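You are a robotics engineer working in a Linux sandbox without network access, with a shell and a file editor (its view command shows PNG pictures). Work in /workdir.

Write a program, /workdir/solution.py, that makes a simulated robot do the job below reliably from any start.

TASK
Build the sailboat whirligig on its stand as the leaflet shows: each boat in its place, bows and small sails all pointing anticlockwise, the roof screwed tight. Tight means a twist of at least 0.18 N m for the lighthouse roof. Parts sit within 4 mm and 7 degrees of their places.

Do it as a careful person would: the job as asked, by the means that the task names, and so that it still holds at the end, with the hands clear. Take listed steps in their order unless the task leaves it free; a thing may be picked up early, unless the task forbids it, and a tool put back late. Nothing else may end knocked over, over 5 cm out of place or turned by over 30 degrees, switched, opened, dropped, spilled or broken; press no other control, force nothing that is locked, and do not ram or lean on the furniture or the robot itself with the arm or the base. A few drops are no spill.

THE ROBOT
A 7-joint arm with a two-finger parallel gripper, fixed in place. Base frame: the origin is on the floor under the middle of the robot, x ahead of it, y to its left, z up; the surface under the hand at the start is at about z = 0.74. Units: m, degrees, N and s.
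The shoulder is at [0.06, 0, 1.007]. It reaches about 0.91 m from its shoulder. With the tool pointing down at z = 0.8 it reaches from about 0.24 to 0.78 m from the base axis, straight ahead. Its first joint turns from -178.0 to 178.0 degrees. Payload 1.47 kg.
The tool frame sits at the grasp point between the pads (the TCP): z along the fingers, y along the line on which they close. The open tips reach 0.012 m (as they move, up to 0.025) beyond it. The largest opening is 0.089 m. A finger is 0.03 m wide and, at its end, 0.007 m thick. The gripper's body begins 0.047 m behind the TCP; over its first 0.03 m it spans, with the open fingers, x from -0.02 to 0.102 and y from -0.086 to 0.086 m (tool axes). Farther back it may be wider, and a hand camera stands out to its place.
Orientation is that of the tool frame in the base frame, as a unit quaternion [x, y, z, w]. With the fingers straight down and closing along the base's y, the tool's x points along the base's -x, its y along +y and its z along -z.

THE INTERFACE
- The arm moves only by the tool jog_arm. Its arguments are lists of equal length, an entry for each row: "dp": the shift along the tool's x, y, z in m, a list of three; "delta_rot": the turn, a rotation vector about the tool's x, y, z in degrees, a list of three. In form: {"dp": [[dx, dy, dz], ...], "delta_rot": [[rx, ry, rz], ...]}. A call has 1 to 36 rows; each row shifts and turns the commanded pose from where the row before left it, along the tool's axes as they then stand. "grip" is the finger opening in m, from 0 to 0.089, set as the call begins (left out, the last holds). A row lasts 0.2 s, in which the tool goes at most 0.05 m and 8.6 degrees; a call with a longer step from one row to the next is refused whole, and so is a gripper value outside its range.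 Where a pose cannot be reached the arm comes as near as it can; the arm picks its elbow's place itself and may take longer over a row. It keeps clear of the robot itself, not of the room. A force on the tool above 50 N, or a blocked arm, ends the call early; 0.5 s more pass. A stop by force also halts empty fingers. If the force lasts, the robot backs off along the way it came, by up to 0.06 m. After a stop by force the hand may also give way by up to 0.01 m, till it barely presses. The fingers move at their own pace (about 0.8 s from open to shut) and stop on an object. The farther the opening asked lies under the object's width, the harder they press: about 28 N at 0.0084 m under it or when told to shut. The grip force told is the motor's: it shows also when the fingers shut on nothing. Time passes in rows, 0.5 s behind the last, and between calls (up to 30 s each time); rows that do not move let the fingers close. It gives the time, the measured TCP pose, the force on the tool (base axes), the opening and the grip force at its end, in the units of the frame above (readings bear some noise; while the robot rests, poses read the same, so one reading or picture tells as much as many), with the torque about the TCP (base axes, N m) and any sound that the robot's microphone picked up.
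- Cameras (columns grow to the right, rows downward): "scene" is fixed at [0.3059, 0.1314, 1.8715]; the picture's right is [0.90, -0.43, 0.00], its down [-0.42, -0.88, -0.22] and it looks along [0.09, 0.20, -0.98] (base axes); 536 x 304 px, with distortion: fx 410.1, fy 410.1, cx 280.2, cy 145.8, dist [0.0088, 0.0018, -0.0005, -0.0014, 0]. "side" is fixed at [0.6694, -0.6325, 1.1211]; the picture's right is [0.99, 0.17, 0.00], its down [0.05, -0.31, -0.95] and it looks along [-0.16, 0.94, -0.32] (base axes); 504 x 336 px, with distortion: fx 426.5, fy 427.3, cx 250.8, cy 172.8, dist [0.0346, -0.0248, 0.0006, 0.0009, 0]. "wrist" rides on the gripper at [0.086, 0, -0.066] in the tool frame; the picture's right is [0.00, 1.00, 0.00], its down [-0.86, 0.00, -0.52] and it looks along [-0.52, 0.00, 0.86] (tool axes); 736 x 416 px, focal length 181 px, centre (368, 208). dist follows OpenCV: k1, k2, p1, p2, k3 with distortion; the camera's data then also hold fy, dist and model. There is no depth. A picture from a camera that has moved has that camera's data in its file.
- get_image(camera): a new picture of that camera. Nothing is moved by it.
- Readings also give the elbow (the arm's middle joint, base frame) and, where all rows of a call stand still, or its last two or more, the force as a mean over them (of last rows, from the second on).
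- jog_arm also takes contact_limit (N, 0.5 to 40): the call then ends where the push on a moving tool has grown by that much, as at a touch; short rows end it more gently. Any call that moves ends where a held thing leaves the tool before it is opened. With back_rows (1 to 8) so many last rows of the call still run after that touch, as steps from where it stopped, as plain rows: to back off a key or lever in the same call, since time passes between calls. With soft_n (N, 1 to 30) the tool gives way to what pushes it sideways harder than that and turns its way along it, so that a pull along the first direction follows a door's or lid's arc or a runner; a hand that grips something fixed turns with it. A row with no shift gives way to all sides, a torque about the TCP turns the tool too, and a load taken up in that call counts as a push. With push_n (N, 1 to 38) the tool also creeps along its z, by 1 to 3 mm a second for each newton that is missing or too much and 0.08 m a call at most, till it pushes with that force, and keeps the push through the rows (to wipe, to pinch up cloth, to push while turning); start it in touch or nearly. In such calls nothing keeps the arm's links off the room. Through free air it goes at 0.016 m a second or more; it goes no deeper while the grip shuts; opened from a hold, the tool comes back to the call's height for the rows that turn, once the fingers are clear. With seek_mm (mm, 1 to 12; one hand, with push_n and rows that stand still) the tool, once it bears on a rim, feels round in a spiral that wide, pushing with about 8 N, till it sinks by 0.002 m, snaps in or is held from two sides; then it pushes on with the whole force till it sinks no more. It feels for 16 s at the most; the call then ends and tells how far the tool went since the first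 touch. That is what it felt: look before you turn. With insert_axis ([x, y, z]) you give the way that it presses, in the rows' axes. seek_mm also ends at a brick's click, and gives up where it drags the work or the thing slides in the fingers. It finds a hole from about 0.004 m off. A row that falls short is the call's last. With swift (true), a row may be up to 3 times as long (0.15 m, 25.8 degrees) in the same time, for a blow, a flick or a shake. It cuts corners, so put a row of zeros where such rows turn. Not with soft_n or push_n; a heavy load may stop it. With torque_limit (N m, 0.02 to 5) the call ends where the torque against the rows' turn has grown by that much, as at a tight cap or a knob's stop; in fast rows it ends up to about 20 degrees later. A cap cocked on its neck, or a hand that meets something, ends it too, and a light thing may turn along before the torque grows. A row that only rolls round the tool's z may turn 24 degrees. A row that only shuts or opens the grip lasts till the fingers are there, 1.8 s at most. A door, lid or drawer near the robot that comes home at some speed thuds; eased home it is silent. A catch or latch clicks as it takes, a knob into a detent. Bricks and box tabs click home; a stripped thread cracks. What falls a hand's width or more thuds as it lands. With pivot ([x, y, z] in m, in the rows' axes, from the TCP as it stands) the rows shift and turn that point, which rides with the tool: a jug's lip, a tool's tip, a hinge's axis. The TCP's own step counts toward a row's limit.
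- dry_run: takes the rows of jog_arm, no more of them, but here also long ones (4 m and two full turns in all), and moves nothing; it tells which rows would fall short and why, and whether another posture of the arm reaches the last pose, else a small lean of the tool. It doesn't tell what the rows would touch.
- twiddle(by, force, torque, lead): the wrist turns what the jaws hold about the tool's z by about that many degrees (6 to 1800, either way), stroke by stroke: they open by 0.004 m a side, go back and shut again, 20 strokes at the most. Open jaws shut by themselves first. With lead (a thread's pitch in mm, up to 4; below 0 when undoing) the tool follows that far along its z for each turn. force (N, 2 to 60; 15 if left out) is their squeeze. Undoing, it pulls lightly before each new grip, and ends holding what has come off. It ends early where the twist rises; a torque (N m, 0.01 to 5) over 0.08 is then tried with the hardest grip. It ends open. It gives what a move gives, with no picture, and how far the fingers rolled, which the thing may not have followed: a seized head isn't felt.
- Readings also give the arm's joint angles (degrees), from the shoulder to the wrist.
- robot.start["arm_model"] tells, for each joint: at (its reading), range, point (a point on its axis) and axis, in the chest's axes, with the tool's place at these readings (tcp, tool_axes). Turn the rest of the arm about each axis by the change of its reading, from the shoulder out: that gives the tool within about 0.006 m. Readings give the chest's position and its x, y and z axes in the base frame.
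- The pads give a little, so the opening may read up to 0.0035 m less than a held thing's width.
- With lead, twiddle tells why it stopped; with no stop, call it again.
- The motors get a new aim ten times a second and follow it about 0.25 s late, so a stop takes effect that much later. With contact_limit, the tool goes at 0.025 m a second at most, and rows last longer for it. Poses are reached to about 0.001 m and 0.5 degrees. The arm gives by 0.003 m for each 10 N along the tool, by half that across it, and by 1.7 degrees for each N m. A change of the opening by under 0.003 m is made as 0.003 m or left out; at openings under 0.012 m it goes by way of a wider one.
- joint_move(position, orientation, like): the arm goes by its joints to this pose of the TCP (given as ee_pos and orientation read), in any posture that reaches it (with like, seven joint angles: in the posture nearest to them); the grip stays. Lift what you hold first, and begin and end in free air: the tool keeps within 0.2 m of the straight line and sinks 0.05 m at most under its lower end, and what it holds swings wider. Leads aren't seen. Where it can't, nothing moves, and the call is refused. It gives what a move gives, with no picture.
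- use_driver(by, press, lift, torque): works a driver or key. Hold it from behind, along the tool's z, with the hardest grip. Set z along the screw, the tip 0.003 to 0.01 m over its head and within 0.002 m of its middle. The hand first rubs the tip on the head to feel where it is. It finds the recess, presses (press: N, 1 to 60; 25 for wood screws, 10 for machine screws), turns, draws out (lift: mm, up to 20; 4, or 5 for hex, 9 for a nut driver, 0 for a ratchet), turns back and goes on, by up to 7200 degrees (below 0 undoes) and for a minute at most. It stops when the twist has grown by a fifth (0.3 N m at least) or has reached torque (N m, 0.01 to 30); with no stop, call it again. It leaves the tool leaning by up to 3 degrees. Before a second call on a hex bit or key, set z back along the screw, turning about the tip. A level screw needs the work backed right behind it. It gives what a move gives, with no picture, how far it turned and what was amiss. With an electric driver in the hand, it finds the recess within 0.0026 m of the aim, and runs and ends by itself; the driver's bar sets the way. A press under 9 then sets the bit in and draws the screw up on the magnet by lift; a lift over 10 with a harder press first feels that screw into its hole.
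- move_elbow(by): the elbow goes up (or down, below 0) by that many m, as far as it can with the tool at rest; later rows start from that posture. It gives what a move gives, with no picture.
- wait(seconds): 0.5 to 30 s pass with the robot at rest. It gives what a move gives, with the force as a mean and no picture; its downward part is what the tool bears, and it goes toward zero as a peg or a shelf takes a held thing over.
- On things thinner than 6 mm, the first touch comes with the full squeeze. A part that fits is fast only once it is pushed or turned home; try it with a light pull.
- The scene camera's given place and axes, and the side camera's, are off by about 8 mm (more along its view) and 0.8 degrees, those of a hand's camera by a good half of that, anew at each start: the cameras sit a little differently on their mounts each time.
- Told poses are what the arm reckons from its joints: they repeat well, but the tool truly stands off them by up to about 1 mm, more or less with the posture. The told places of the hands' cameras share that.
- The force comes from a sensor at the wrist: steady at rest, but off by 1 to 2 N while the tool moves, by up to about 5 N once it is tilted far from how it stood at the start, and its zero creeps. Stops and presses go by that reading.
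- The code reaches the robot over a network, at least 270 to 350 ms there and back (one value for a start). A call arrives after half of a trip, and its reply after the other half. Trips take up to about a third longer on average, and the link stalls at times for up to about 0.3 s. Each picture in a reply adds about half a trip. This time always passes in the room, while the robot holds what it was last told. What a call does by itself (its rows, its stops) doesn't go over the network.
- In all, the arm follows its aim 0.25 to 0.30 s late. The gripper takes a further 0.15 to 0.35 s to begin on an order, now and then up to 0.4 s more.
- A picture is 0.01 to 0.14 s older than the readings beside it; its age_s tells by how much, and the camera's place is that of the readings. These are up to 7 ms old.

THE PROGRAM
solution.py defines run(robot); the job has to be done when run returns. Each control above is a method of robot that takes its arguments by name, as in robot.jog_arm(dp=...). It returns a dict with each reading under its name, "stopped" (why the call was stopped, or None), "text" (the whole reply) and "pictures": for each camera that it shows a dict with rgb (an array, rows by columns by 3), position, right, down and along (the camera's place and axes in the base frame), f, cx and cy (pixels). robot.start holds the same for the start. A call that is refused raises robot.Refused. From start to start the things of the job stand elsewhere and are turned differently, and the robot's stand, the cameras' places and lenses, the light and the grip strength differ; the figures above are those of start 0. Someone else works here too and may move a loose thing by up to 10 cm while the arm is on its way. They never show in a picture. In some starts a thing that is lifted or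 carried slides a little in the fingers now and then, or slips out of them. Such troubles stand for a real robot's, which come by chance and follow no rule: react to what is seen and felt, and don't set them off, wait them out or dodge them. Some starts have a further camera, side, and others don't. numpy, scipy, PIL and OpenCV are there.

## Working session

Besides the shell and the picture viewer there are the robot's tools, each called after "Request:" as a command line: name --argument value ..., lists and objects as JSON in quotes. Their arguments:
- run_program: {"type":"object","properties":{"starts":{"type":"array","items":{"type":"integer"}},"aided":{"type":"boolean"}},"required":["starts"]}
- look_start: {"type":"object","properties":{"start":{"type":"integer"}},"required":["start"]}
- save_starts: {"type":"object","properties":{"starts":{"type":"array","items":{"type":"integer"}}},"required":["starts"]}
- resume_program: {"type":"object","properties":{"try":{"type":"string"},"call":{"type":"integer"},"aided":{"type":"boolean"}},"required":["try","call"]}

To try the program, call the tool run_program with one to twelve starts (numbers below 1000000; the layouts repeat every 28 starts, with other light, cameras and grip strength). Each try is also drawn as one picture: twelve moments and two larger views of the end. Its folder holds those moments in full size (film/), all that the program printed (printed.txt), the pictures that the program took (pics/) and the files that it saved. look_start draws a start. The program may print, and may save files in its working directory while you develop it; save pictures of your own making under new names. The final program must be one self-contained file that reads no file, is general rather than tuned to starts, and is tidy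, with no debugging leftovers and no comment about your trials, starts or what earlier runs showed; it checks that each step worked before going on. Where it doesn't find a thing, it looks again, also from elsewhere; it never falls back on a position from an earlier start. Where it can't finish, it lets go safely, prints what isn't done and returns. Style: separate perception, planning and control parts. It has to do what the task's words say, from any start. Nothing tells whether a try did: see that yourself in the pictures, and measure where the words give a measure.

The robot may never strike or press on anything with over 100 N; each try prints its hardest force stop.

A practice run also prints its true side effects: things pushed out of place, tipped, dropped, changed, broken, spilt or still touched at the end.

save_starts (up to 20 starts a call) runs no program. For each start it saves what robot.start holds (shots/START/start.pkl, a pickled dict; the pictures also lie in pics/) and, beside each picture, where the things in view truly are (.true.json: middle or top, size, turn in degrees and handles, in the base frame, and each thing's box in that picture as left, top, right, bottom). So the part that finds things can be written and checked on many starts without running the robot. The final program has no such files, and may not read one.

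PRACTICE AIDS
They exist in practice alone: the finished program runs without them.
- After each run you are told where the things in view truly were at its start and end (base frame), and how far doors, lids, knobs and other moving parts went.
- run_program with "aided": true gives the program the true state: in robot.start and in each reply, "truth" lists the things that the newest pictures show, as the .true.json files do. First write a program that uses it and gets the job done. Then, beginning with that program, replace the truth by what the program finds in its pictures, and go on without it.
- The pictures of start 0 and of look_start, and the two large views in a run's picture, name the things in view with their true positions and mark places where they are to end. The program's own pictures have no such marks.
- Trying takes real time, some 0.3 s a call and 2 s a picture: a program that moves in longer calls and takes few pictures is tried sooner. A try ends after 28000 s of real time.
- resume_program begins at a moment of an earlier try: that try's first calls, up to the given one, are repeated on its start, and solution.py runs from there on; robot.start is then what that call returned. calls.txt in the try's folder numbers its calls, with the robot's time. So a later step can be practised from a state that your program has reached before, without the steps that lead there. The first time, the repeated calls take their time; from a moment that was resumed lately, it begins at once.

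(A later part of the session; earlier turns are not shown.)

```bash
cd /workdir && cat src/60_job.py
```

```text
# ======================================================================================
# The job
# ======================================================================================

def survey_pose(direction, distance, height=1.08, tilt=25):
    return polar(direction, distance, height) @ turn("y", -tilt) @ FINGERS_DOWN


CLEAR_HEIGHT = 1.13
REST_POSES = [survey_pose(direction, 0.42, CLEAR_HEIGHT, 0) for direction in range(-50, 100, 20)]
SURVEY_ROUNDS = [
    [survey_pose(direction, 0.42) for direction in (-50, -15, 20, 55, 90)]
    + [survey_pose(direction, 0.68) for direction in (85, 59, 33, 7, -19, -45)],
    [survey_pose(direction, 0.55, 1.06, 10) for direction in range(-60, 110, 20)]
    + [survey_pose(direction, 0.74, 1.06, 35) for direction in range(98, -70, -26)],
]


class Builder:
    """Carries out the leaflet's steps, and checks each by eye or by feel."""

    TRIES = 4
    TIGHT = 0.3     # N m, with room to spare over what the task asks

    def __init__(self, robot):
        self.arm, self.scene = Arm(robot), Scene()
        self.kinematics = Kinematics(robot.start)
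        self.planner = Planner(self.kinematics, self.scene)
        self.width = 0.0
        self.calibrated = self.roof_tight = False

    # ---- Getting about

    def travel(self, goal):
        """Goes to a pose. Turns that could flip the wrist are made by the joints, high up."""
        leaning = min(tilt_of(self.arm.tool), tilt_of(goal)) < 140
        if self.arm.contorted or (leaning and has_moved(self.arm.tool, goal, 0.2, 20)):
            self.take_up_posture(self.planner.within_reach(shift(z=CLEAR_HEIGHT - goal[2, 3]) @ goal))
        route = self.planner.route(self.arm.tool, goal, self.arm.opening)
        if not route:
            raise Trouble("there is no clear way for the hand")
        self.arm.move(route)
        self.arm.raise_elbow()

    def back_off(self, height):
        self.arm.move(self.planner.climb(self.arm.tool, self.arm.tool[2, 3] + height), step=0.02)

    def take_up_posture(self, *poses):
        """Lifts the hand above everything and goes by the joints to one of the poses, or else to a rest pose."""
        with suppress(Trouble):
            self.back_off(CLEAR_HEIGHT - self.arm.tool[2, 3])
        for pose in [*poses, *sorted(REST_POSES, key=lambda pose: gap(pose, self.arm.tool))]:
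            angles = self.kinematics.solve(pose)
            if angles is not None and self.arm.set_posture(pose, angles):
                return

    def retreat(self):
        """Takes the hand up and away from the work: by a planned way if there is one, else straight up."""
        with suppress(Trouble):
            self.back_off(Planner.HOVER)
            self.travel(min(REST_POSES, key=lambda pose: gap(pose, self.arm.tool)))
        self.take_up_posture()

    # ---- Looking

    def look_from(self, pose):
        self.travel(self.planner.within_reach(pose))
        return self.arm.look()

    def look_round(self, point, height, yaws=(-135, -45, 45, 135)):
        """Views of a point from all sides."""
        above = upright(*point[:2], height, bearing(point))
        poses = [above @ turn("z", yaw) @ FINGERS_DOWN for yaw in yaws]
        return [self.look_from(self.planner.viewpoint(pose, self.arm.opening, 0.0, -0.03)) for pose in poses]

    def survey(self, find_parts):
        """Looks the table over until find_parts has found all that was missing; gives the views."""
        self.arm.set_jaws(Planner.WIDEST)
        views = []
        for poses in SURVEY_ROUNDS:
            views += [self.look_from(pose) for pose in poses]
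            self.arm.camera.grey = table_grey(views)
            find_parts(views)
            if not self.scene.missing():
                break
        return views

    def get_bearings(self):
        """Finds the parts and the table, and how the camera sits from close looks at the stand."""
        self.scene.bodies.clear()
        views = self.survey(self.scene.take_stock)
        stand = self.part(STAND)
        for yaws in ((-135, -45, 45, 135), (150, 60, -30, -120)):
            if self.scene.calibrate(self.look_round(stand.middle, 0.945, yaws), views):
                break
        self.scene.map_table(views)
        self.calibrated = True

    def study(self, kind, points):
        """Looks at points from all sides till a part is plain to see; gives the likeliest part, or None."""
        merit, best = 0.5, None
        for point in points:
            found = self.scene.make_out(kind, point, self.look_round(point, point[2] + 0.11))
            merit, best = max((merit, best), found, key=itemgetter(0))
            if merit > 0.62:
                break
        if best:
            self.scene.add(best)
        return best

    def examine(self, body):
        """Finds out anew how a part lies; gives it."""
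        self.scene.forget(body)
        if not (found := self.study(body.kind, [body.middle])):
            raise Trouble(f"the {body.kind.name} isn't where it was")
        return found

    def track_down(self, views):
        """Checks on all that was known, and follows up where missing parts may have got to."""
        self.scene.review(views)
        for kind in self.scene.missing():
            if kind.grips:
                self.study(kind, self.scene.leads(kind, views))

    def part(self, kind):
        if not self.scene.the(kind):
            raise Trouble(f"the {kind.name} is nowhere to be seen")
        return self.scene.the(kind)

    # ---- Handling a part

    def reach_for(self, body, grasp):
        """Brings the open jaws round a part; tells False, with the hand above, if it has been moved."""
        before, hold = body.pose, inverse(body.pose) @ grasp.tool
        self.arm.set_jaws(grasp.opening)
        if not (self.scene.sight(body, [self.look_from(shift(z=Planner.HOVER) @ grasp.tool)]) or body.tumbled):
            self.scene.forget(body)
            raise Trouble(f"the {body.kind.name} isn't where it was")
        if has_moved(before, body.pose):
            return False
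        before = body.pose
        self.arm.move([shift(z=Planner.HOVER) @ before @ hold])
        if self.arm.feel(before @ hold):
            self.scene.forget(body)
            raise Trouble(f"the hand touched something on its way to the {body.kind.name}")
        if (self.scene.sight(body, [self.arm.look()]) or body.tumbled) and not has_moved(before, body.pose, 4 * MM):
            return True
        self.arm.rise(Planner.HOVER)
        return False

    def shut_on(self, grip):
        self.width = grip.width
        self.arm.set_jaws(max(grip.width - 12 * MM, 0.0))

    def take(self, body, choose_grasp):
        """Picks a part up with the grasp that choose_grasp gives; tells False if it gives none."""
        for _ in range(self.TRIES):
            grasp, before = choose_grasp(), body.pose
            if not grasp:
                return False
            if self.reach_for(body, grasp):
                break
        else:
            self.scene.forget(body)
            raise Trouble(f"the {body.kind.name} is seen at another place each time")
        way_out, in_doubt = self.planner.way_out(body), grasp.grip.makeshift or body.tumbled
        if body.kind is SAIL and room_below(grasp.grip, before) < 3 * MM:
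            self.arm.feel(shift(z=-5 * MM) @ self.arm.tool, 2, MM)      # it lies flat: the tips must reach the table
        self.shut_on(grasp.grip)
        seen = self.scene.seize(body, self.arm.look(), inverse(before) @ grasp.tool)
        if self.arm.jaws_empty or not -4 * MM < self.arm.opening - self.width < 8 * MM or not (seen or in_doubt):
            self.arm.set_jaws(grasp.opening)
            self.scene.forget(body, self.arm.tool)
            raise Trouble(f"the jaws didn't shut well on the {body.kind.name}")
        self.width = max(self.width, self.arm.opening)
        if way_out.any():
            self.arm.rise(5 * MM)
            self.arm.feel(shift(*way_out) @ self.arm.tool)
        self.back_off(Planner.HOVER)
        return True

    def open_jaws(self):
        """Opens the jaws a little and lifts the hand off the part; a finger beneath it is drawn out first."""
        self.arm.set_jaws(self.width + 10 * MM)
        if abs(self.arm.tool[2, 1]) > 0.3:
            self.arm.move([self.arm.tool @ shift(z=-0.03)], step=0.01)
        self.back_off(self.planner.clear_height(self.arm.tool, self.arm.opening, 0.02))

    def let_go(self, pose, joint=None):
        """Lets the held part come to rest at a pose."""
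        body = self.scene.held
        body.pose, body.held, body.joint = pose, False, joint
        self.open_jaws()

    def set_down(self):
        """Puts the held part on the nearest free spot (a sail on the rack), or else right below the hand."""
        body = self.scene.held
        spot, level = self.planner.perch(self.width) if body.kind is SAIL else None, RACK_TOP
        if spot is None:
            spot, level = self.planner.free_spot(self.width, self.arm.tool), TABLE_Z
        if spot is not None:
            self.travel(shift(z=Planner.HOVER) @ spot)
        bottom = body.shape.bottom(self.arm.tool @ body.pose)
        tips = lowest_point(hand_boxes(self.width + 10 * MM), self.arm.tool)
        down = shift(z=level - bottom) @ self.arm.tool
        self.arm.lower(down[2, 3] + max(bottom - tips, -5 * MM))
        pose = down @ body.pose
        self.let_go(upright(*pose[:2, 3], TABLE_Z, heading(pose)) if tilt_of(pose) < 5 else pose)

    def put_away(self):
        """Puts the held part where it is easy to take up again."""
        slot = self.planner.free_slot(self.width) if self.scene.held.kind is SAIL else None
        if slot:
            self.insert(slot)
        else:
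            self.set_down()

    def relocate(self, body):
        """Moves a part to where it is easy to take up; gives it as it lies then."""
        if self.take(body, lambda: self.planner.parking(body)):
            self.put_away()
            return self.examine(body) if body.tumbled else body
        self.drag(body)
        return self.examine(body)

    def drag(self, body):
        """Draws a part out into the open with the fingertips."""
        if not (plan := self.planner.dragging(body)):
            self.scene.forget(body)
            raise Trouble(f"the {body.kind.name} can't be got at where it lies")
        tool, step = plan
        self.arm.set_jaws(0.0)
        self.travel(shift(z=Planner.HOVER) @ tool)
        self.arm.drag(tool, step)
        body.pose = shift(*step) @ body.pose
        self.back_off(Planner.HOVER)

    def fetch(self, body, joint):
        """Takes a part up so that it can be fitted, by way of a better place if need be."""
        if body.tumbled:
            body = self.examine(body)
        for _ in range(self.TRIES + 1):
            if self.take(body, lambda: self.planner.fitting(body, joint)):
                return
            body = self.relocate(body)
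        raise Trouble(f"the {body.kind.name} can't be brought to its place")

    def gauge(self, mouth):
        """Touches the held sail's foot down beside a slot. Seen edge on, it doesn't show how far it has slid."""
        beside = mouth @ shift(y=9 * MM) @ inverse(self.scene.held.pose)
        above = shift(z=SAIL_SLIDE + 0.01) @ beside
        self.arm.move([above])
        if not self.arm.feel(shift(z=-0.012) @ beside, 3, 2 * MM):
            raise Trouble("the sail's foot isn't felt beside the slot")
        slide = self.arm.tool[2, 3] - beside[2, 3]
        self.scene.slide_held(slide)
        self.arm.move([shift(z=max(slide, 0)) @ above])

    def line_up(self, joint):
        """Looks at the held part and its seat from close by; gives the pose that the part is to take."""
        body = self.scene.held
        for _ in range(self.TRIES):
            before, held = self.scene.seat(joint), body.pose
            tool = self.planner.placing(self.scene.seats(joint), joint.depth, inverse(held),
                                        self.width, self.planner.obstacles())[1]
            if tool is None:
                raise Trouble(f"the {body.kind.name} can't be fitted the way it is held")
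            view = self.look_from(self.planner.viewpoint(shift(z=joint.depth) @ tool, self.arm.opening, 0.035))
            seat = self.scene.sight_seat(joint, [view])
            if seat is None:
                raise Trouble(f"the {joint.base.name} isn't where it was")
            if has_moved(before, self.scene.seat(joint)):
                continue
            seat = seat @ inverse(before) @ tool @ held
            if body.kind is SAIL:
                self.gauge(shift(z=joint.depth) @ seat)
            if not self.scene.sight_held(view):
                raise Trouble(f"the {body.kind.name} isn't seen between the fingers")
            if not has_moved(held, body.pose):
                return seat
        raise Trouble(f"the {joint.base.name} is seen at another place each time")

    def insert(self, joint):
        """Brings the held part down onto its seat, or as near as the hand can go, and lets go."""
        body, seat = self.scene.held, self.line_up(joint)
        seated = seat @ inverse(body.pose)
        mouth = shift(z=joint.depth) @ seated
        self.arm.move([shift(z=0.02) @ mouth, shift(z=0.02) @ mouth, shift(z=6 * MM) @ mouth], step=0.02)
        self.arm.work_down(seated[2, 3] + self.planner.clear_height(seated, self.width + 10 * MM, MM))
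        if self.arm.tool[2, 3] > mouth[2, 3] - min(joint.depth / 2, 7 * MM):
            raise Trouble(f"the {body.kind.name} didn't go onto the {joint.base.name}")
        self.let_go(self.scene.seat(joint) if joint.base is STAND else seat, joint)

    def height_on_seat(self, body):
        """Looks at a fitted part, from all sides if need be; gives how far it stands above its seat."""
        def measure(views):
            self.scene.sight(self.scene.foundation(body), views)
            return self.scene.sight_mounted(body, views)

        height = None
        if gap(self.arm.tool, body.pose) < 0.06:
            height = measure([self.look_from(self.planner.viewpoint(self.arm.tool, self.arm.opening, 0.06))])
        if height is None:
            height = measure(self.look_round(body.middle, body.middle[2] + 0.11))
        if height is None:
            self.scene.forget(body)
            raise Trouble(f"the {body.kind.name} isn't seen on its seat")
        return height

    def square(self, body, height):
        """Shuts the jaws on a part that stands proud of its seat, which squares it, and works it down."""
        seat = body.pose
        body.pose = shift(z=height) @ seat
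        grasp = self.planner.squaring(body)
        body.pose = seat
        if grasp:
            self.arm.set_jaws(grasp.opening)
            self.travel(shift(z=Planner.HOVER) @ grasp.tool)
            if not self.arm.feel(grasp.tool):
                self.shut_on(grasp.grip)
                self.arm.work_down(grasp.tool[2, 3] - min(height, 15 * MM))
            self.open_jaws()

    # ---- The steps

    def make_room(self):
        """Settles how the cross is to stand, and moves parts away that it would cover."""
        stand = self.part(STAND)
        stand.pose = upright(*stand.pose[:3, 3], self.planner.cross_heading())
        for body in self.planner.in_the_way():
            self.relocate(body)

    def mount(self, joint, part=None):
        """Fits a part at a joint unless it is there already, and sees that it has gone home."""
        if not self.scene.at(joint):
            self.fetch(part or self.part(joint.kind), joint)
            self.insert(joint)
        body = self.scene.at(joint)
        for _ in range(self.TRIES):
            height = 0.0 if body.checked else self.height_on_seat(body)
            if height < Scene.HOME:
                body.checked = True
                return
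            self.square(body, height)
        raise Trouble(f"the {body.kind.name} hasn't gone all the way down")

    def screw_roof(self):
        roof, grip = self.part(ROOF), ROOF.grips[0]
        above = upright(*roof.pose[:3, 3], bearing(roof.pose[:3, 3]))
        tool = above @ hand_on(grip_frame(grip, above), grip.width, 0)
        self.arm.set_jaws(grip.width + 12 * MM)
        self.travel(shift(z=0.04) @ tool)
        self.arm.feel(tool)
        for _ in range(8):
            tight = self.arm.screw(self.TIGHT)
            self.arm.move([shift(z=max(self.arm.tool[2, 3] - tool[2, 3], -4 * MM)) @ tool])
            if tight:
                break
        self.arm.rise(0.05)
        if not tight or self.height_on_seat(roof) > -2.5 * MM:
            raise Trouble("the roof isn't screwed down")
        roof.pose, self.roof_tight = shift(z=-5 * MM) @ roof.pose, True

    def mount_sails(self):
        for joint in filter(self.scene.at, SAIL_JOINTS):
            self.mount(joint)
        while joints := [joint for joint in SAIL_JOINTS if not self.scene.at(joint)]:
            if not self.scene.spare_sails():
                raise Trouble("a sail is nowhere to be seen")
            self.mount(*self.planner.next_sail(joints))

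    def assemble(self):
        """Carries out all steps that are still open, in the leaflet's order, and looks the result over."""
        for joint in ROD_JOINTS:
            if joint.kind is TEAL_ARM and not self.scene.at(joint):
                self.make_room()
            self.mount(joint)
        if not self.roof_tight:
            self.screw_roof()
        for joint in HULL_JOINTS:
            self.mount(joint)
        self.mount_sails()
        self.scene.review(self.look_round(self.part(STAND).middle, 1.0))
        if self.open_steps():
            raise Trouble("a part is no longer seen in its place")

    def open_steps(self):
        steps = [f"{joint.kind.name} on the {joint.base.name}" for joint in LEAFLET_JOINTS
                 if not (self.scene.at(joint) and self.scene.at(joint).checked)]
        return steps + ["screwing the roof tight"] * (not self.roof_tight)

    def withdraw(self):
        """Puts down whatever the hand holds and takes it up and away from the work."""
        for put_down in (self.put_away, self.set_down, None):
            self.arm.rest()
            if self.scene.held and self.arm.jaws_empty:
                self.scene.forget(self.scene.held, self.arm.tool)
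            self.retreat()
            if not (self.scene.held and put_down):
                return
            with suppress(Trouble):
                put_down()

    def build(self):
        """Builds the whirligig. After trouble it looks the table over anew and goes on from there."""
        failures = Counter()
        while max(failures.values(), default=0) <= self.TRIES:
            try:
                if failures:
                    self.withdraw()
                else:
                    self.take_up_posture()
                if self.calibrated:
                    self.survey(self.track_down)
                else:
                    self.get_bearings()
                self.assemble()
                break
            except Trouble as trouble:
                print(f"Trouble: {trouble}.")
                failures[len(self.open_steps())] += 1
        with suppress(Trouble):
            self.withdraw()


def run(robot):
    builder = Builder(robot)
    builder.build()
    for step in builder.open_steps():
        print(f"Not done: {step}.")
```

```bash
cd /workdir && cat src/30_find.py
```

```text
def colour_match(body, views, others=()):
    """How much more of its colour the views show within a body's outline than round it."""
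    sums, others = np.zeros(4), [other for other in others if other is not body]
    for view in views:
        free, likeness = view.free_of(others), view.likeness(body.kind.colour)
        inside, near, wide = (view.silhouette(body.shape, body.pose_in(view), grow) & free for grow in (0, 2, 5))
        sums += likeness[inside].sum(), inside.sum(), likeness[wide & ~near].sum(), (wide & ~near).sum()
    return sums[0] / max(sums[1], 30) - 0.6 * sums[2] / max(sums[3], 30)


def evidence(body, views, others=()):
    """How well edges and colour bear a body out: about 0.7 where it is, 0.3 where it isn't."""
    return (support(body, views, others) + colour_match(body, views, others)) / 2


def nearest_views(views, body, count=3):
    """The views that show most of a body's edges from closest by."""
    def merit(view):
        return len(view.edges_of(body)[0]) / np.linalg.norm(view.pose[:3, 3] - body.middle) ** 2
    return sorted(views, key=merit, reverse=True)[:count]


class Map:
    """A square of the table seen from above, pieced together from several views."""

    def __init__(self, views, others, centre, half_side, cell=3 * MM):
        steps = np.arange(-half_side, half_side, cell)
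        self.places = np.stack(np.meshgrid(centre[0] + steps, centre[1] + steps), -1)
        self.cell, self.views = cell, []
        for view in views:
            weight = view.free_of(others) * view.steepness ** 5 / (view.pose[2, 3] - TABLE_Z) ** 2
            self.views.append((view, np.float32(weight[..., None])))

    def blend(self, height, layers_of):
        """Lays image layers onto the plane at a height; the last layer tells what was seen at all."""
        plane = shift(*self.places[0, 0], TABLE_Z + height) @ np.diag([self.cell, self.cell, 1, 1])
        total = 0.0
        for view, weight in self.views:
            lens = np.array([[view.focal, 0, view.centre[0]], [0, view.focal, view.centre[1]], [0, 0, 1]])
            homography = lens @ (inverse(view.pose) @ plane)[:3, [0, 1, 3]]
            total = total + cv2.warpPerspective(np.dstack([layers_of(view) * weight, weight]), homography,
                                                self.places.shape[:2], flags=cv2.WARP_INVERSE_MAP + cv2.INTER_LINEAR)
        return total / (total[..., -1:] + 1e-3)

    def colours(self, height, *names):
        return self.blend(height, lambda view: np.dstack([view.likeness(name) for name in names]))

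    def within(self, points):
        """Which cells lie within the convex outline of some points."""
        cells = ((points[:, :2] - self.places[0, 0]) / self.cell).round().astype(np.int32)
        return cv2.fillConvexPoly(np.zeros(self.places.shape[:2], np.uint8), cv2.convexHull(cells), 1)

    def stamp(self, solids, pose, half_side):
        """Which cells of a square round the origin the solids cover, seen from above."""
        half = int(half_side / self.cell)
        covered = np.zeros((2 * half + 1,) * 2, np.uint8)
        for corners in solids:
            cells = half + apply(pose, corners)[:, :2] / self.cell
            cv2.fillConvexPoly(covered, cv2.convexHull((8 * cells).round().astype(np.int32)), 1, shift=3)
        return covered

    def matches(self, colour, height, template, yaws, count):
        """The best poses for a template, which gives for a yaw the cells within and round a thing."""
        own, table, _ = cv2.split(self.colours(height, colour, "table"))
        best, best_yaw = np.full(own.shape, -1.0), np.zeros(own.shape)
        for yaw in yaws:
            score = sum(cv2.filter2D(layer, -1, np.float32(cells / cells.sum()), borderType=cv2.BORDER_CONSTANT)
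                        for layer, cells in zip((own, 0.7 * (table - own)), template(yaw)))
            best_yaw[score > best], best = yaw, np.maximum(score, best)
        for _ in range(count):
            index = np.unravel_index(best.argmax(), best.shape)
            if best[index] > 0.75:
                yield best[index], upright(*self.places[index], TABLE_Z, best_yaw[index])
            best[np.linalg.norm(self.places - self.places[index], axis=2) < 0.02] = -1

    def likely_poses(self, kind):
        """Where a thing may stand upright."""
        centred = shift(*-kind.shape.middle[:2])
        base = max(kind.shape.corners, key=lambda corners: np.ptp(corners[:, :2], axis=0).prod())

        def template(yaw):
            inside = self.stamp(kind.shape.corners, turn("z", yaw) @ centred, kind.shape.extent + 0.02)
            away = cv2.distanceTransform(1 - inside, cv2.DIST_L2, 3) * self.cell
            return inside, (away > 3.5 * MM) & (away < 13 * MM)

        yaws = np.arange(0, max(kind.symmetry, 1), np.clip(0.6 / kind.shape.extent, 4, 15))
        height = base[:, 2].max() * (0.3 if kind.colour == "black" else 0.7)   # black tops shine
        for score, place in self.matches(kind.colour, height, template, yaws, 4):
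            for yaw in (0, 180) if kind.symmetry == 360 else (0,):
                yield score, place @ turn("z", yaw) @ centred

    def patches(self, kind, allowed, count=5):
        """The middles of the largest patches of a kind's colour, at whatever height they show best."""
        heights = np.array([0.005, 0.025, 0.055, 0.09])
        blur = min(kind.shape.extent / 2, 0.018) / self.cell
        layers = np.array([cv2.GaussianBlur(self.colours(height, kind.colour)[..., 0] * allowed, (0, 0), blur)
                           for height in heights])
        for _ in range(count):
            level, *index = np.unravel_index(layers.argmax(), layers.shape)
            place = self.places[tuple(index)]
            if layers.max() > 0.08:
                yield np.r_[place, TABLE_Z + heights[level]]
            layers[:, np.linalg.norm(self.places - place, axis=2) < 0.06] = 0

    def leaflet_poses(self):
        """Where the leaflet may stand: a strip of print with the table before and beside it."""
        def strip(yaw, x0, x1, y0, y1):
            return self.stamp([np.array(list(product((x0, x1), (y0, y1), [0]))) * MM], turn("z", yaw), 0.27)

        def template(yaw):
            sides = strip(yaw, -30, 30, 225, 255) + strip(yaw, -30, 30, -255, -225)
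            return strip(yaw, -8, 60, -215, 215), strip(yaw, -32, -14, -215, 215) + 3 * sides

        return self.matches("print", 0.0, template, np.arange(-90, 120, 3), 5)


def table_grey(views):
    """The colour that the views show most often before the robot: that of the table."""
    layers = Map(views, [], (0.5, 0.05), 0.45, 6 * MM).blend(0, lambda view: view.image)
    colours = np.log(layers[layers[..., 3] > 0.9, :3] + 1)
    grey = np.median(colours, axis=0)
    for _ in range(10):
        weights = np.exp(-0.5 * (((colours - grey).mean(1) / 0.2) ** 2 + ((colours - grey).std(1) / 0.03) ** 2))
        grey = weights @ colours / weights.sum()
    return np.exp(grey).astype(np.float32)


def best_fit(body, starts, views, others=(), play=ON_TABLE, reaches=(4, 3, 2, 1.5)):
    """Fits a body from several starting poses and leaves it at the best; gives its support."""
    best = -1.0, body.pose
    for start in starts:
        body.pose = start
        fit([body], views, others, play, reaches)
        best = max(best, (support(body, views, others), body.pose), key=itemgetter(0))
    body.pose = best[1]
    return best[0]


def ring_round(pose, distance):
    return [shift(*(turn("z", angle) @ shift(distance))[:3, 3]) @ pose for angle in range(0, 360, 60)]


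def search(kind, views, others, centre, half_side):
    """Looks for a thing on the table round a point; gives the best match, or None."""
    area = Map(views, others, centre, half_side, np.clip(kind.shape.extent / 30, 3 * MM, 6 * MM))
    best = 0.0, None
    for score, pose in area.leaflet_poses() if kind is LEAFLET else area.likely_poses(kind):
        body = Body(kind, pose)
        close = nearest_views(views, body)
        edges = best_fit(body, [pose], close, others, reaches=(6, 4, 3, 2, 1.5))
        if edges < 0.55 and kind.symmetry == 0:
            edges = best_fit(body, [body.pose] + ring_round(pose, 9 * MM), close, others)
        merit = score + 2 * edges + colour_match(body, close, others)
        if merit > max(best[0], 2.3):
            best = merit, body
    return best[1]


def outline_poses(kind, point, views, others, starts, may_tip):
    """Moves poses near a point until the part keeps within the patches of its colour; the best first."""
    random = np.random.default_rng(0)
    spots = [(kind.colour, 1.0, 0.92 * (random.choice(kind.shape.skin, 60) - kind.shape.middle))]
    spots += [(colour, 0.1, [mark - kind.shape.middle]) for colour, mark in kind.marks]
    fields = [[weight * view.colour_distance(colour, others) for view in views] for colour, weight, _ in spots]

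    def score(rotations, middles):
        offsets = [np.einsum("nij,kj->nki", rotations.as_matrix(), points) for _, _, points in spots]
        middles = middles + np.maximum(TABLE_Z + MM - middles[:, 2] - offsets[0][..., 2].min(1), 0)[:, None] * UP
        outside = [view.sample(view.project(middles[:, None] + points), field).mean(1)
                   for points, row in zip(offsets, fields) for view, field in zip(views, row)]
        return sum(outside) / len(views) + 8 * middles[:, 2], middles

    rotations = Rotation.from_matrix([start[:3, :3] for start in starts])
    costs, middles = score(rotations, np.tile(point, (len(starts), 1)))
    for spread in np.geomspace(1, 0.05, 200):
        steps = random.normal(0, spread, (len(costs), 6)) * (random.random((len(costs), 6)) < 0.5)
        turned = Rotation.from_rotvec(0.3 * steps[:, :3] * (may_tip, may_tip, 1)) * rotations
        trial, moved = score(turned, middles + 0.02 * steps[:, 3:])
        better = trial < costs
        costs[better], middles[better], rotations[better] = trial[better], moved[better], turned[better]
    poses = []
    for index in np.argsort(costs):
        pose = make_pose(rotations[index].as_matrix(), middles[index]) @ shift(*-kind.shape.middle)
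        if all(has_moved(nearest_twin(kind, pose, other), other, 5 * MM, 10) for other in poses):
            poses.append(pose)
            yield pose


def lying_part(kind, point, views, others):
    """The part in the pose, however tumbled, that best explains what is seen near a point."""
    def refined(pose):
        body = Body(kind, pose)
        fit([body], views, others, TUMBLED, (8, 6, 4, 3, 2, 1.5))
        body.pose = min(twins(kind, body.pose, 1), key=lambda twin: abs(twin[2, 1]))
        sunk = max(TABLE_Z - 2 * MM - kind.shape.bottom(body.pose), 0)
        return evidence(body, views, others) + 0.02 * body.pose[2, 2] - 20 * sunk, body

    sides = [turn("x", angle) for angle in (0, 180, 90, -90)] + [turn("y", angle) for angle in (90, -90)]
    groups = [[turn("z", yaw) @ side for yaw in range(0, 360, 12)] for side in sides]
    starts = list(islice(outline_poses(kind, point, views, others, sum(groups, []), True), 12))
    for group in groups:
        starts += islice(outline_poses(kind, point, views, others, group, False), 3)
    merit, body = max(map(refined, starts), key=itemgetter(0))

    steps = [shift(*step) for step in 6 * MM * np.vstack([np.eye(3), -np.eye(3)])]
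    turns = sides + [turn("y", angle) for angle in (15, -15, 180)]
    changes = steps + [about(kind.shape.middle, change) for change in turns]
    changes += [about(kind.shape.middle, turn("z", 180)) @ shift(x * MM) for x in range(-9, 10, 3)]
    before = -1.0
    while merit > before + 0.02:
        before = merit
        poses = [body.pose @ change for change in changes]
        poses += [about(body.middle, turn("z", yaw)) @ body.pose for yaw in range(30, 360, 30)]
        merit, body = max((merit, body), *map(refined, poses), key=itemgetter(0))
    if tilt_of(body.pose) < 4 and body.pose[2, 3] < TABLE_Z + 4 * MM:
        best_fit(body, [upright(*body.pose[:2, 3], TABLE_Z, heading(body.pose))], views, others)
    return body


class Scene:
    """What is known to be where."""

    WORKSPACE = (0.45, 0.05), 0.8
    REACH = 0.85        # no part can be taken up from farther out
    HOME = 3.5 * MM     # a part that is seen no higher above its seat has gone home
    SEARCH_ORDER = [STAND, TEAL_ARM, *HULLS, RACK, WHITE_ARM, LEAFLET, BRASS_DISC, GALLERY, WHITE_TOWER,
                    ROOF, LANTERN, BLACK_TOWER]

    def __init__(self):
        self.bodies = []
        self.held_as_seen = None
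        self.lost_near = {}
        self.table = self.ground = np.zeros((0, 2), np.float32)
        self.clutter = np.zeros((0, 3))

    def the(self, kind):
        return next((body for body in self.bodies if body.kind is kind), None)

    def at(self, joint):
        return next((body for body in self.bodies if body.joint is joint), None)

    def riders(self, base):
        """All that a thing bears."""
        borne = [body for body in self.bodies if body.joint and body.joint.base is base.kind]
        return borne + [rider for body in borne for rider in self.riders(body)]

    def foundation(self, body):
        """The thing on the table that bears a body, or else the body itself."""
        return self.foundation(self.the(body.joint.base)) if body.joint else body

    def spare_sails(self):
        return [body for body in self.bodies if body.kind is SAIL and body.joint not in SAIL_JOINTS]

    @property
    def held(self):
        return next((body for body in self.bodies if body.held), None)

    def without(self, *bodies):
        return [body for body in self.bodies if body not in bodies]

    def seat(self, joint):
        return self.the(joint.base).pose @ joint.offset

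    def seats(self, joint):
        """All poses in which a part sits rightly at a joint; the rack takes a sail either way round."""
        seat = self.seat(joint)
        return [seat, seat @ turn("z", 180)] if joint.base is RACK else twins(joint.kind, seat)

    def missing(self):
        lacking = [kind for kind in self.SEARCH_ORDER if not self.the(kind)]
        return lacking + [SAIL] * (len(HULLS) - sum(body.kind is SAIL for body in self.bodies))

    def take_stock(self, views):
        """Looks for everything that isn't known yet."""
        for kind in self.missing():
            body = self.seated_part(kind, views) if kind is SAIL else search(kind, views, self.bodies, *self.WORKSPACE)
            if body:
                self.bodies.append(body)

    def seated_part(self, kind, views):
        """A part of a kind that is seen at a joint which isn't known to be taken, or None."""
        for joint in RACK_JOINTS + LEAFLET_JOINTS:
            base = self.the(joint.base)
            if joint.kind is kind and base and not self.at(joint) and (base.joint or not base.kind.grips):
                seats = self.seats(joint)[:2 if joint.base is RACK else 1]
                probes = [Body(kind, seat) for seat in seats]
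                close = nearest_views(views, probes[0], 4)
                for probe in probes:
                    fit([probe], close, self.bodies, ON_SEAT)
                merits = [evidence(probe, close, self.bodies) for probe in probes]
                if max(merits) > 0.42:
                    return Body(kind, seats[np.argmax(merits)], joint=joint)
        return None

    def calibrate(self, close, wide):
        """Finds how the camera sits, from close views all round the stand; tells whether they agree."""
        camera, stand, places = close[0].camera, self.the(STAND), []
        for view in close:
            best_fit(stand, [stand.pose] + ring_round(stand.pose, 9 * MM), [view], self.bodies, reaches=(6, 4, 3, 2, 1.5))
            places.append(stand.pose[:3, 3])
        stand.pose = upright(*np.mean(places, axis=0))
        camera.error[3:] += np.mean([(stand.pose[:3, 3] - place) @ view.pose[:3, :3]
                                     for view, place in zip(close, places)], axis=0)
        camera.correction = twist(camera.error)
        fit([stand], close, self.bodies, calibrate=True)
        for body in self.without(stand, *self.spare_sails()):
            self.sight(body, nearest_views(close + wide, body, 4))
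        self.bodies = self.without(*self.spare_sails())
        self.take_stock(close + wide)
        near = [body for body in self.without(*self.spare_sails())
                if gap(body.pose, stand.pose) < 0.4 and body.kind not in (LEAFLET, RACK)]
        fit(near, close, self.bodies, reaches=(3, 2, 1.5, 1.5), calibrate=True)
        return min(support(stand, [view], self.bodies) for view in close) > 0.5

    def map_table(self, views):
        """Finds the table's outline, and what lies on it that is no part of the kit.

        The floor may look like the table. So only the ground between the things found counts as safe.
        """
        footprints = np.vstack([body.skin for body in self.without(self.the(LEAFLET))])[:, :2]
        self.ground = cv2.convexHull(footprints.astype(np.float32))[:, 0]
        area = Map(views, self.bodies, *self.WORKSPACE, 5 * MM)
        grey, printed, seen = cv2.split(area.colours(0.0, "table", "print"))
        known = sum(area.within(apply(body.pose, np.vstack(body.shape.corners))) for body in self.bodies)
        bare = cv2.morphologyEx(np.uint8((grey > 0.6) & (printed < 0.5)), cv2.MORPH_OPEN, np.ones((5, 5)))
        labels = cv2.connectedComponents(bare)[1]
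        top = labels == np.bincount(labels[labels > 0]).argmax()
        self.table = cv2.convexHull(area.places[top].astype(np.float32))[:, 0]
        odd = (grey < 0.5) & (seen > 0.9) & (cv2.dilate(known, np.ones((9, 9))) == 0)
        odd = cv2.morphologyEx(np.uint8(odd), cv2.MORPH_OPEN, np.ones((5, 5)))[::2, ::2] > 0
        self.clutter = np.array([(x, y, TABLE_Z + z) for x, y in area.places[::2, ::2][odd]
                                 if inland(self.table, (x, y)) > 0.03 and radius((x, y)) > 0.35
                                 for z in (0.02, 0.05, 0.08)]).reshape(-1, 3)

    def sight(self, body, views):
        """Finds a thing again near where it was, with all that it bears; tells whether it did."""
        if body.joint:
            self.sight(self.foundation(body), views)
            return self.sight_closely(body, views) is not None
        if self.riders(body) or body.kind is STAND:
            return self.sight_together([body] + self.riders(body), views)
        others = self.without(body)
        again = Body(body.kind, body.pose)
        fit([again], views, others, reaches=(6, 4, 3, 2, 1.5))
        found = [again, not body.tumbled and search(body.kind, views, others, body.middle, 0.13 + body.shape.extent)]
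        merit, best = max(((evidence(match, views, others) + 0.03 * (match is again), match)
                           for match in found if match), key=itemgetter(0))
        if merit > 0.45:
            body.pose = nearest_twin(best.kind, best.pose, body.pose)
        return merit > 0.45

    def sight_together(self, parts, views):
        """Finds things again that move as one with the first of them."""
        shape, before, others = Shape(), parts[0].pose, self.without(*parts)
        for part in parts:
            shape.join(part.shape, inverse(before) @ part.pose)
        whole = Body(Kind("group", shape, parts[0].kind.colour), before)
        turns = any(part.kind.symmetry for part in parts)

        def starts():
            yield [before]
            yield ([whole.pose] + ring_round(before, 5 * MM) + ring_round(before, 11 * MM)
                   + [before @ turn("z", yaw) for yaw in (-4, 4, -8, 8, -12, 12) if turns])
            moved = search(parts[0].kind, views, others, parts[0].middle, 0.13 + parts[0].shape.extent)
            place = nearest_twin(moved.kind, moved.pose, before) if moved else before
            yield [whole.pose] + [place @ turn("z", yaw) for yaw in range(-42, 45, 6) if turns or yaw == 0]

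        for poses, enough in zip(starts(), (0.75, 0.6, 0.45)):
            if best_fit(whole, poses, views, others, (0, 0, 5 * turns, 8, 8, 0)) > enough:
                for part in parts:
                    part.pose = whole.pose @ inverse(before) @ part.pose
                return True
        return False

    def sight_closely(self, body, views):
        """Where exactly one part of a group is, or None. The group itself is left rigid."""
        probe = Body(body.kind, body.pose)
        starts = [body.pose @ turn("z", yaw) for yaw in (0, -2, 2)] + ring_round(body.pose, 2.5 * MM)
        play = ON_SEAT if body.kind.symmetry else (0, 0, 0) + ON_SEAT[3:]
        merit = best_fit(probe, starts[:None if body.kind.symmetry else 1], views, self.without(body), play, (3, 2, 1.5, 1.5))
        return probe.pose if merit > 0.45 else None

    def sight_seat(self, joint, views):
        """Where exactly a part is to sit, or None if what bears it isn't seen."""
        base = self.the(joint.base)
        self.sight(self.foundation(base), views)
        pose = self.sight_closely(base, views)
        return None if pose is None else pose @ joint.offset

    def sight_mounted(self, body, views):
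        """How far above its seat a mounted part is seen to be, or None if it isn't seen there."""
        probe, others = Body(body.kind, body.pose), self.without(body)
        for rises in ((0, -5, 5, 10, 15), np.arange(20, body.joint.depth / MM + 10, 5)):
            best_fit(probe, [shift(z=rise * MM) @ body.pose for rise in rises], views, others, (1, 1, 2, 0.4, 0.4, 3))
            if evidence(probe, views, others) > 0.4:
                return probe.pose[2, 3] - body.pose[2, 3]
        return None

    def seize(self, body, view, hold):
        """Notes that the jaws have shut on a part, which centres it and squares it between them."""
        pose = inverse(view.tool) @ body.pose
        pinched = apply(hold, (0, 0, 0))
        meant = turn("y", rotation_between(inverse(pose), hold)[1]) @ inverse(hold)
        body.pose = shift(*(apply(pose, pinched) - apply(meant, pinched)) * (1, 0, 1)) @ meant
        body.held, body.joint = True, None
        merit, self.held_as_seen = self.pose_in_hand([body.pose], view, IN_HAND)
        return merit > 0.4

    def pose_in_hand(self, starts, view, play):
        """The support and the pose of the held part, from the best of several starting poses."""
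        probe = Body(self.held.kind, starts[0], held=True)
        return best_fit(probe, starts, [view], self.without(self.held), play, (3, 2, 1.5, 1.5)), probe.pose

    def sight_held(self, view):
        """Finds the held part's place between the pads closely; tells whether it is seen there.

        One view tells little about depth. So only the change since the jaws shut is trusted, and it
        is put down to a slide toward the tips unless another motion explains the picture far better.
        """
        body, before = self.held, self.held_as_seen
        merit, pose = self.pose_in_hand([before], view, SLIDING)
        if merit < 0.8 or has_moved(before, pose, 1.5 * MM, 2):
            starts = [shift(z=z * MM) @ before for z in (0, 4, 8, 12, -5)]
            slid = self.pose_in_hand(starts, view, SLIDING)
            starts = [shift(x * MM) @ about((0, 0, 0.015), turn("y", angle)) @ start
                      for x, angle, start in product((0, -4, 4), (0, -10, 10), starts)]
            pushed = self.pose_in_hand(starts, view, IN_HAND)
            merit, pose = max((merit + 0.18, pose), (slid[0] + 0.12, slid[1]), pushed, key=itemgetter(0))
        if has_moved(before, pose, 1.5 * MM, 2):
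            body.pose, self.held_as_seen = pose @ inverse(before) @ body.pose, pose
        fit([body], [view], self.bodies, (0, 0, 0, 3, 1, 0), reaches=(3, 2, 1.5))
        return support(Body(body.kind, pose, held=True), [view], self.without(body)) > 0.4

    def slide_held(self, distance):
        """Notes that the held part has slid toward its foot."""
        self.held.pose, self.held_as_seen = (pose @ shift(z=-distance) for pose in (self.held.pose, self.held_as_seen))

    def forget(self, body, tool=None):
        """Notes that a part is no longer where it was; one that was held was lost near the tool."""
        self.lost_near[body.kind] = (tool if body.held else body.pose)[:2, 3]
        self.bodies = self.without(body, *self.riders(body))

    def review(self, views):
        """Checks on all that is known, and forgets the parts that aren't where they were."""
        for body in sorted(self.without(self.the(LEAFLET)), key=lambda body: body.joint is not None):
            close = nearest_views(views, body, 4)
            if not body.joint:
                if not self.sight(body, close) and body.kind.grips:
                    self.forget(body)
            elif body.joint not in ROD_JOINTS and body in self.bodies:
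                height = self.sight_mounted(body, close)
                if height is None:
                    self.forget(body)
                elif height > self.HOME:
                    body.checked = False

    def leads(self, kind, views):
        """Points over the table near which a missing part may be, the likeliest first."""
        for body in (self.seated_part(kind, views), search(kind, views, self.bodies, *self.WORKSPACE)):
            if body and self.may_lie(body):
                yield body.middle
        area = Map(views, self.bodies, *self.WORKSPACE, 5 * MM)
        allowed = area.within(self.table) * (radius(area.places.T).T < self.REACH)
        away = np.linalg.norm(area.places - self.lost_near.get(kind, area.places), axis=2)
        yield from area.patches(kind, allowed * np.float32(ramp(away, 0.6, 0.1) + 0.6) / 1.6)

    def may_lie(self, body):
        """Whether a part is within reach, and the table or a known thing is there to bear it."""
        gaps = [body.skin[:, 2].min() - TABLE_Z] + [other.shape.distance(other.pose, body.skin) for other in self.bodies]
        return inland(self.table, body.middle) > -0.02 and radius(body.middle) < self.REACH and min(gaps) < 0.01

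    def make_out(self, kind, point, views):
        """Finds out from close views how a part near a point sits or lies; gives the evidence and the part."""
        self.sight(self.the(STAND), views)
        found = [self.seated_part(kind, views), lying_part(kind, point, views, self.bodies)]
        return max(((evidence(body, views, self.bodies) + 0.1 * bool(body.joint), body)
                    for body in found if body and self.may_lie(body)), key=itemgetter(0), default=(0.0, None))

    def add(self, body):
        """Notes a part that has been found again; what lies there is no clutter."""
        self.bodies.append(body)
        self.clutter = self.clutter[cdist(self.clutter[:, :2], body.skin[:, :2]).min(1) > 0.025]


def twins(kind, pose, step=15):
    """The poses in which a thing looks the same."""
    return [pose @ turn("z", yaw) for yaw in range(0, 360, kind.symmetry or step)]


def lookalikes(body):
    """The poses in which a body looks the same and has the same side up."""
    return twins(body.kind, body.pose) if abs(body.pose[2, 2]) > 0.999 else [body.pose]


def nearest_twin(kind, pose, model):
    relative = pose[:3, :3].T @ model[:3, :3]
    yaw = np.degrees(np.arctan2(relative[1, 0] - relative[0, 1], relative[0, 0] + relative[1, 1]))
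    return pose @ turn("z", kind.symmetry * round(yaw / kind.symmetry) if kind.symmetry else yaw)
```

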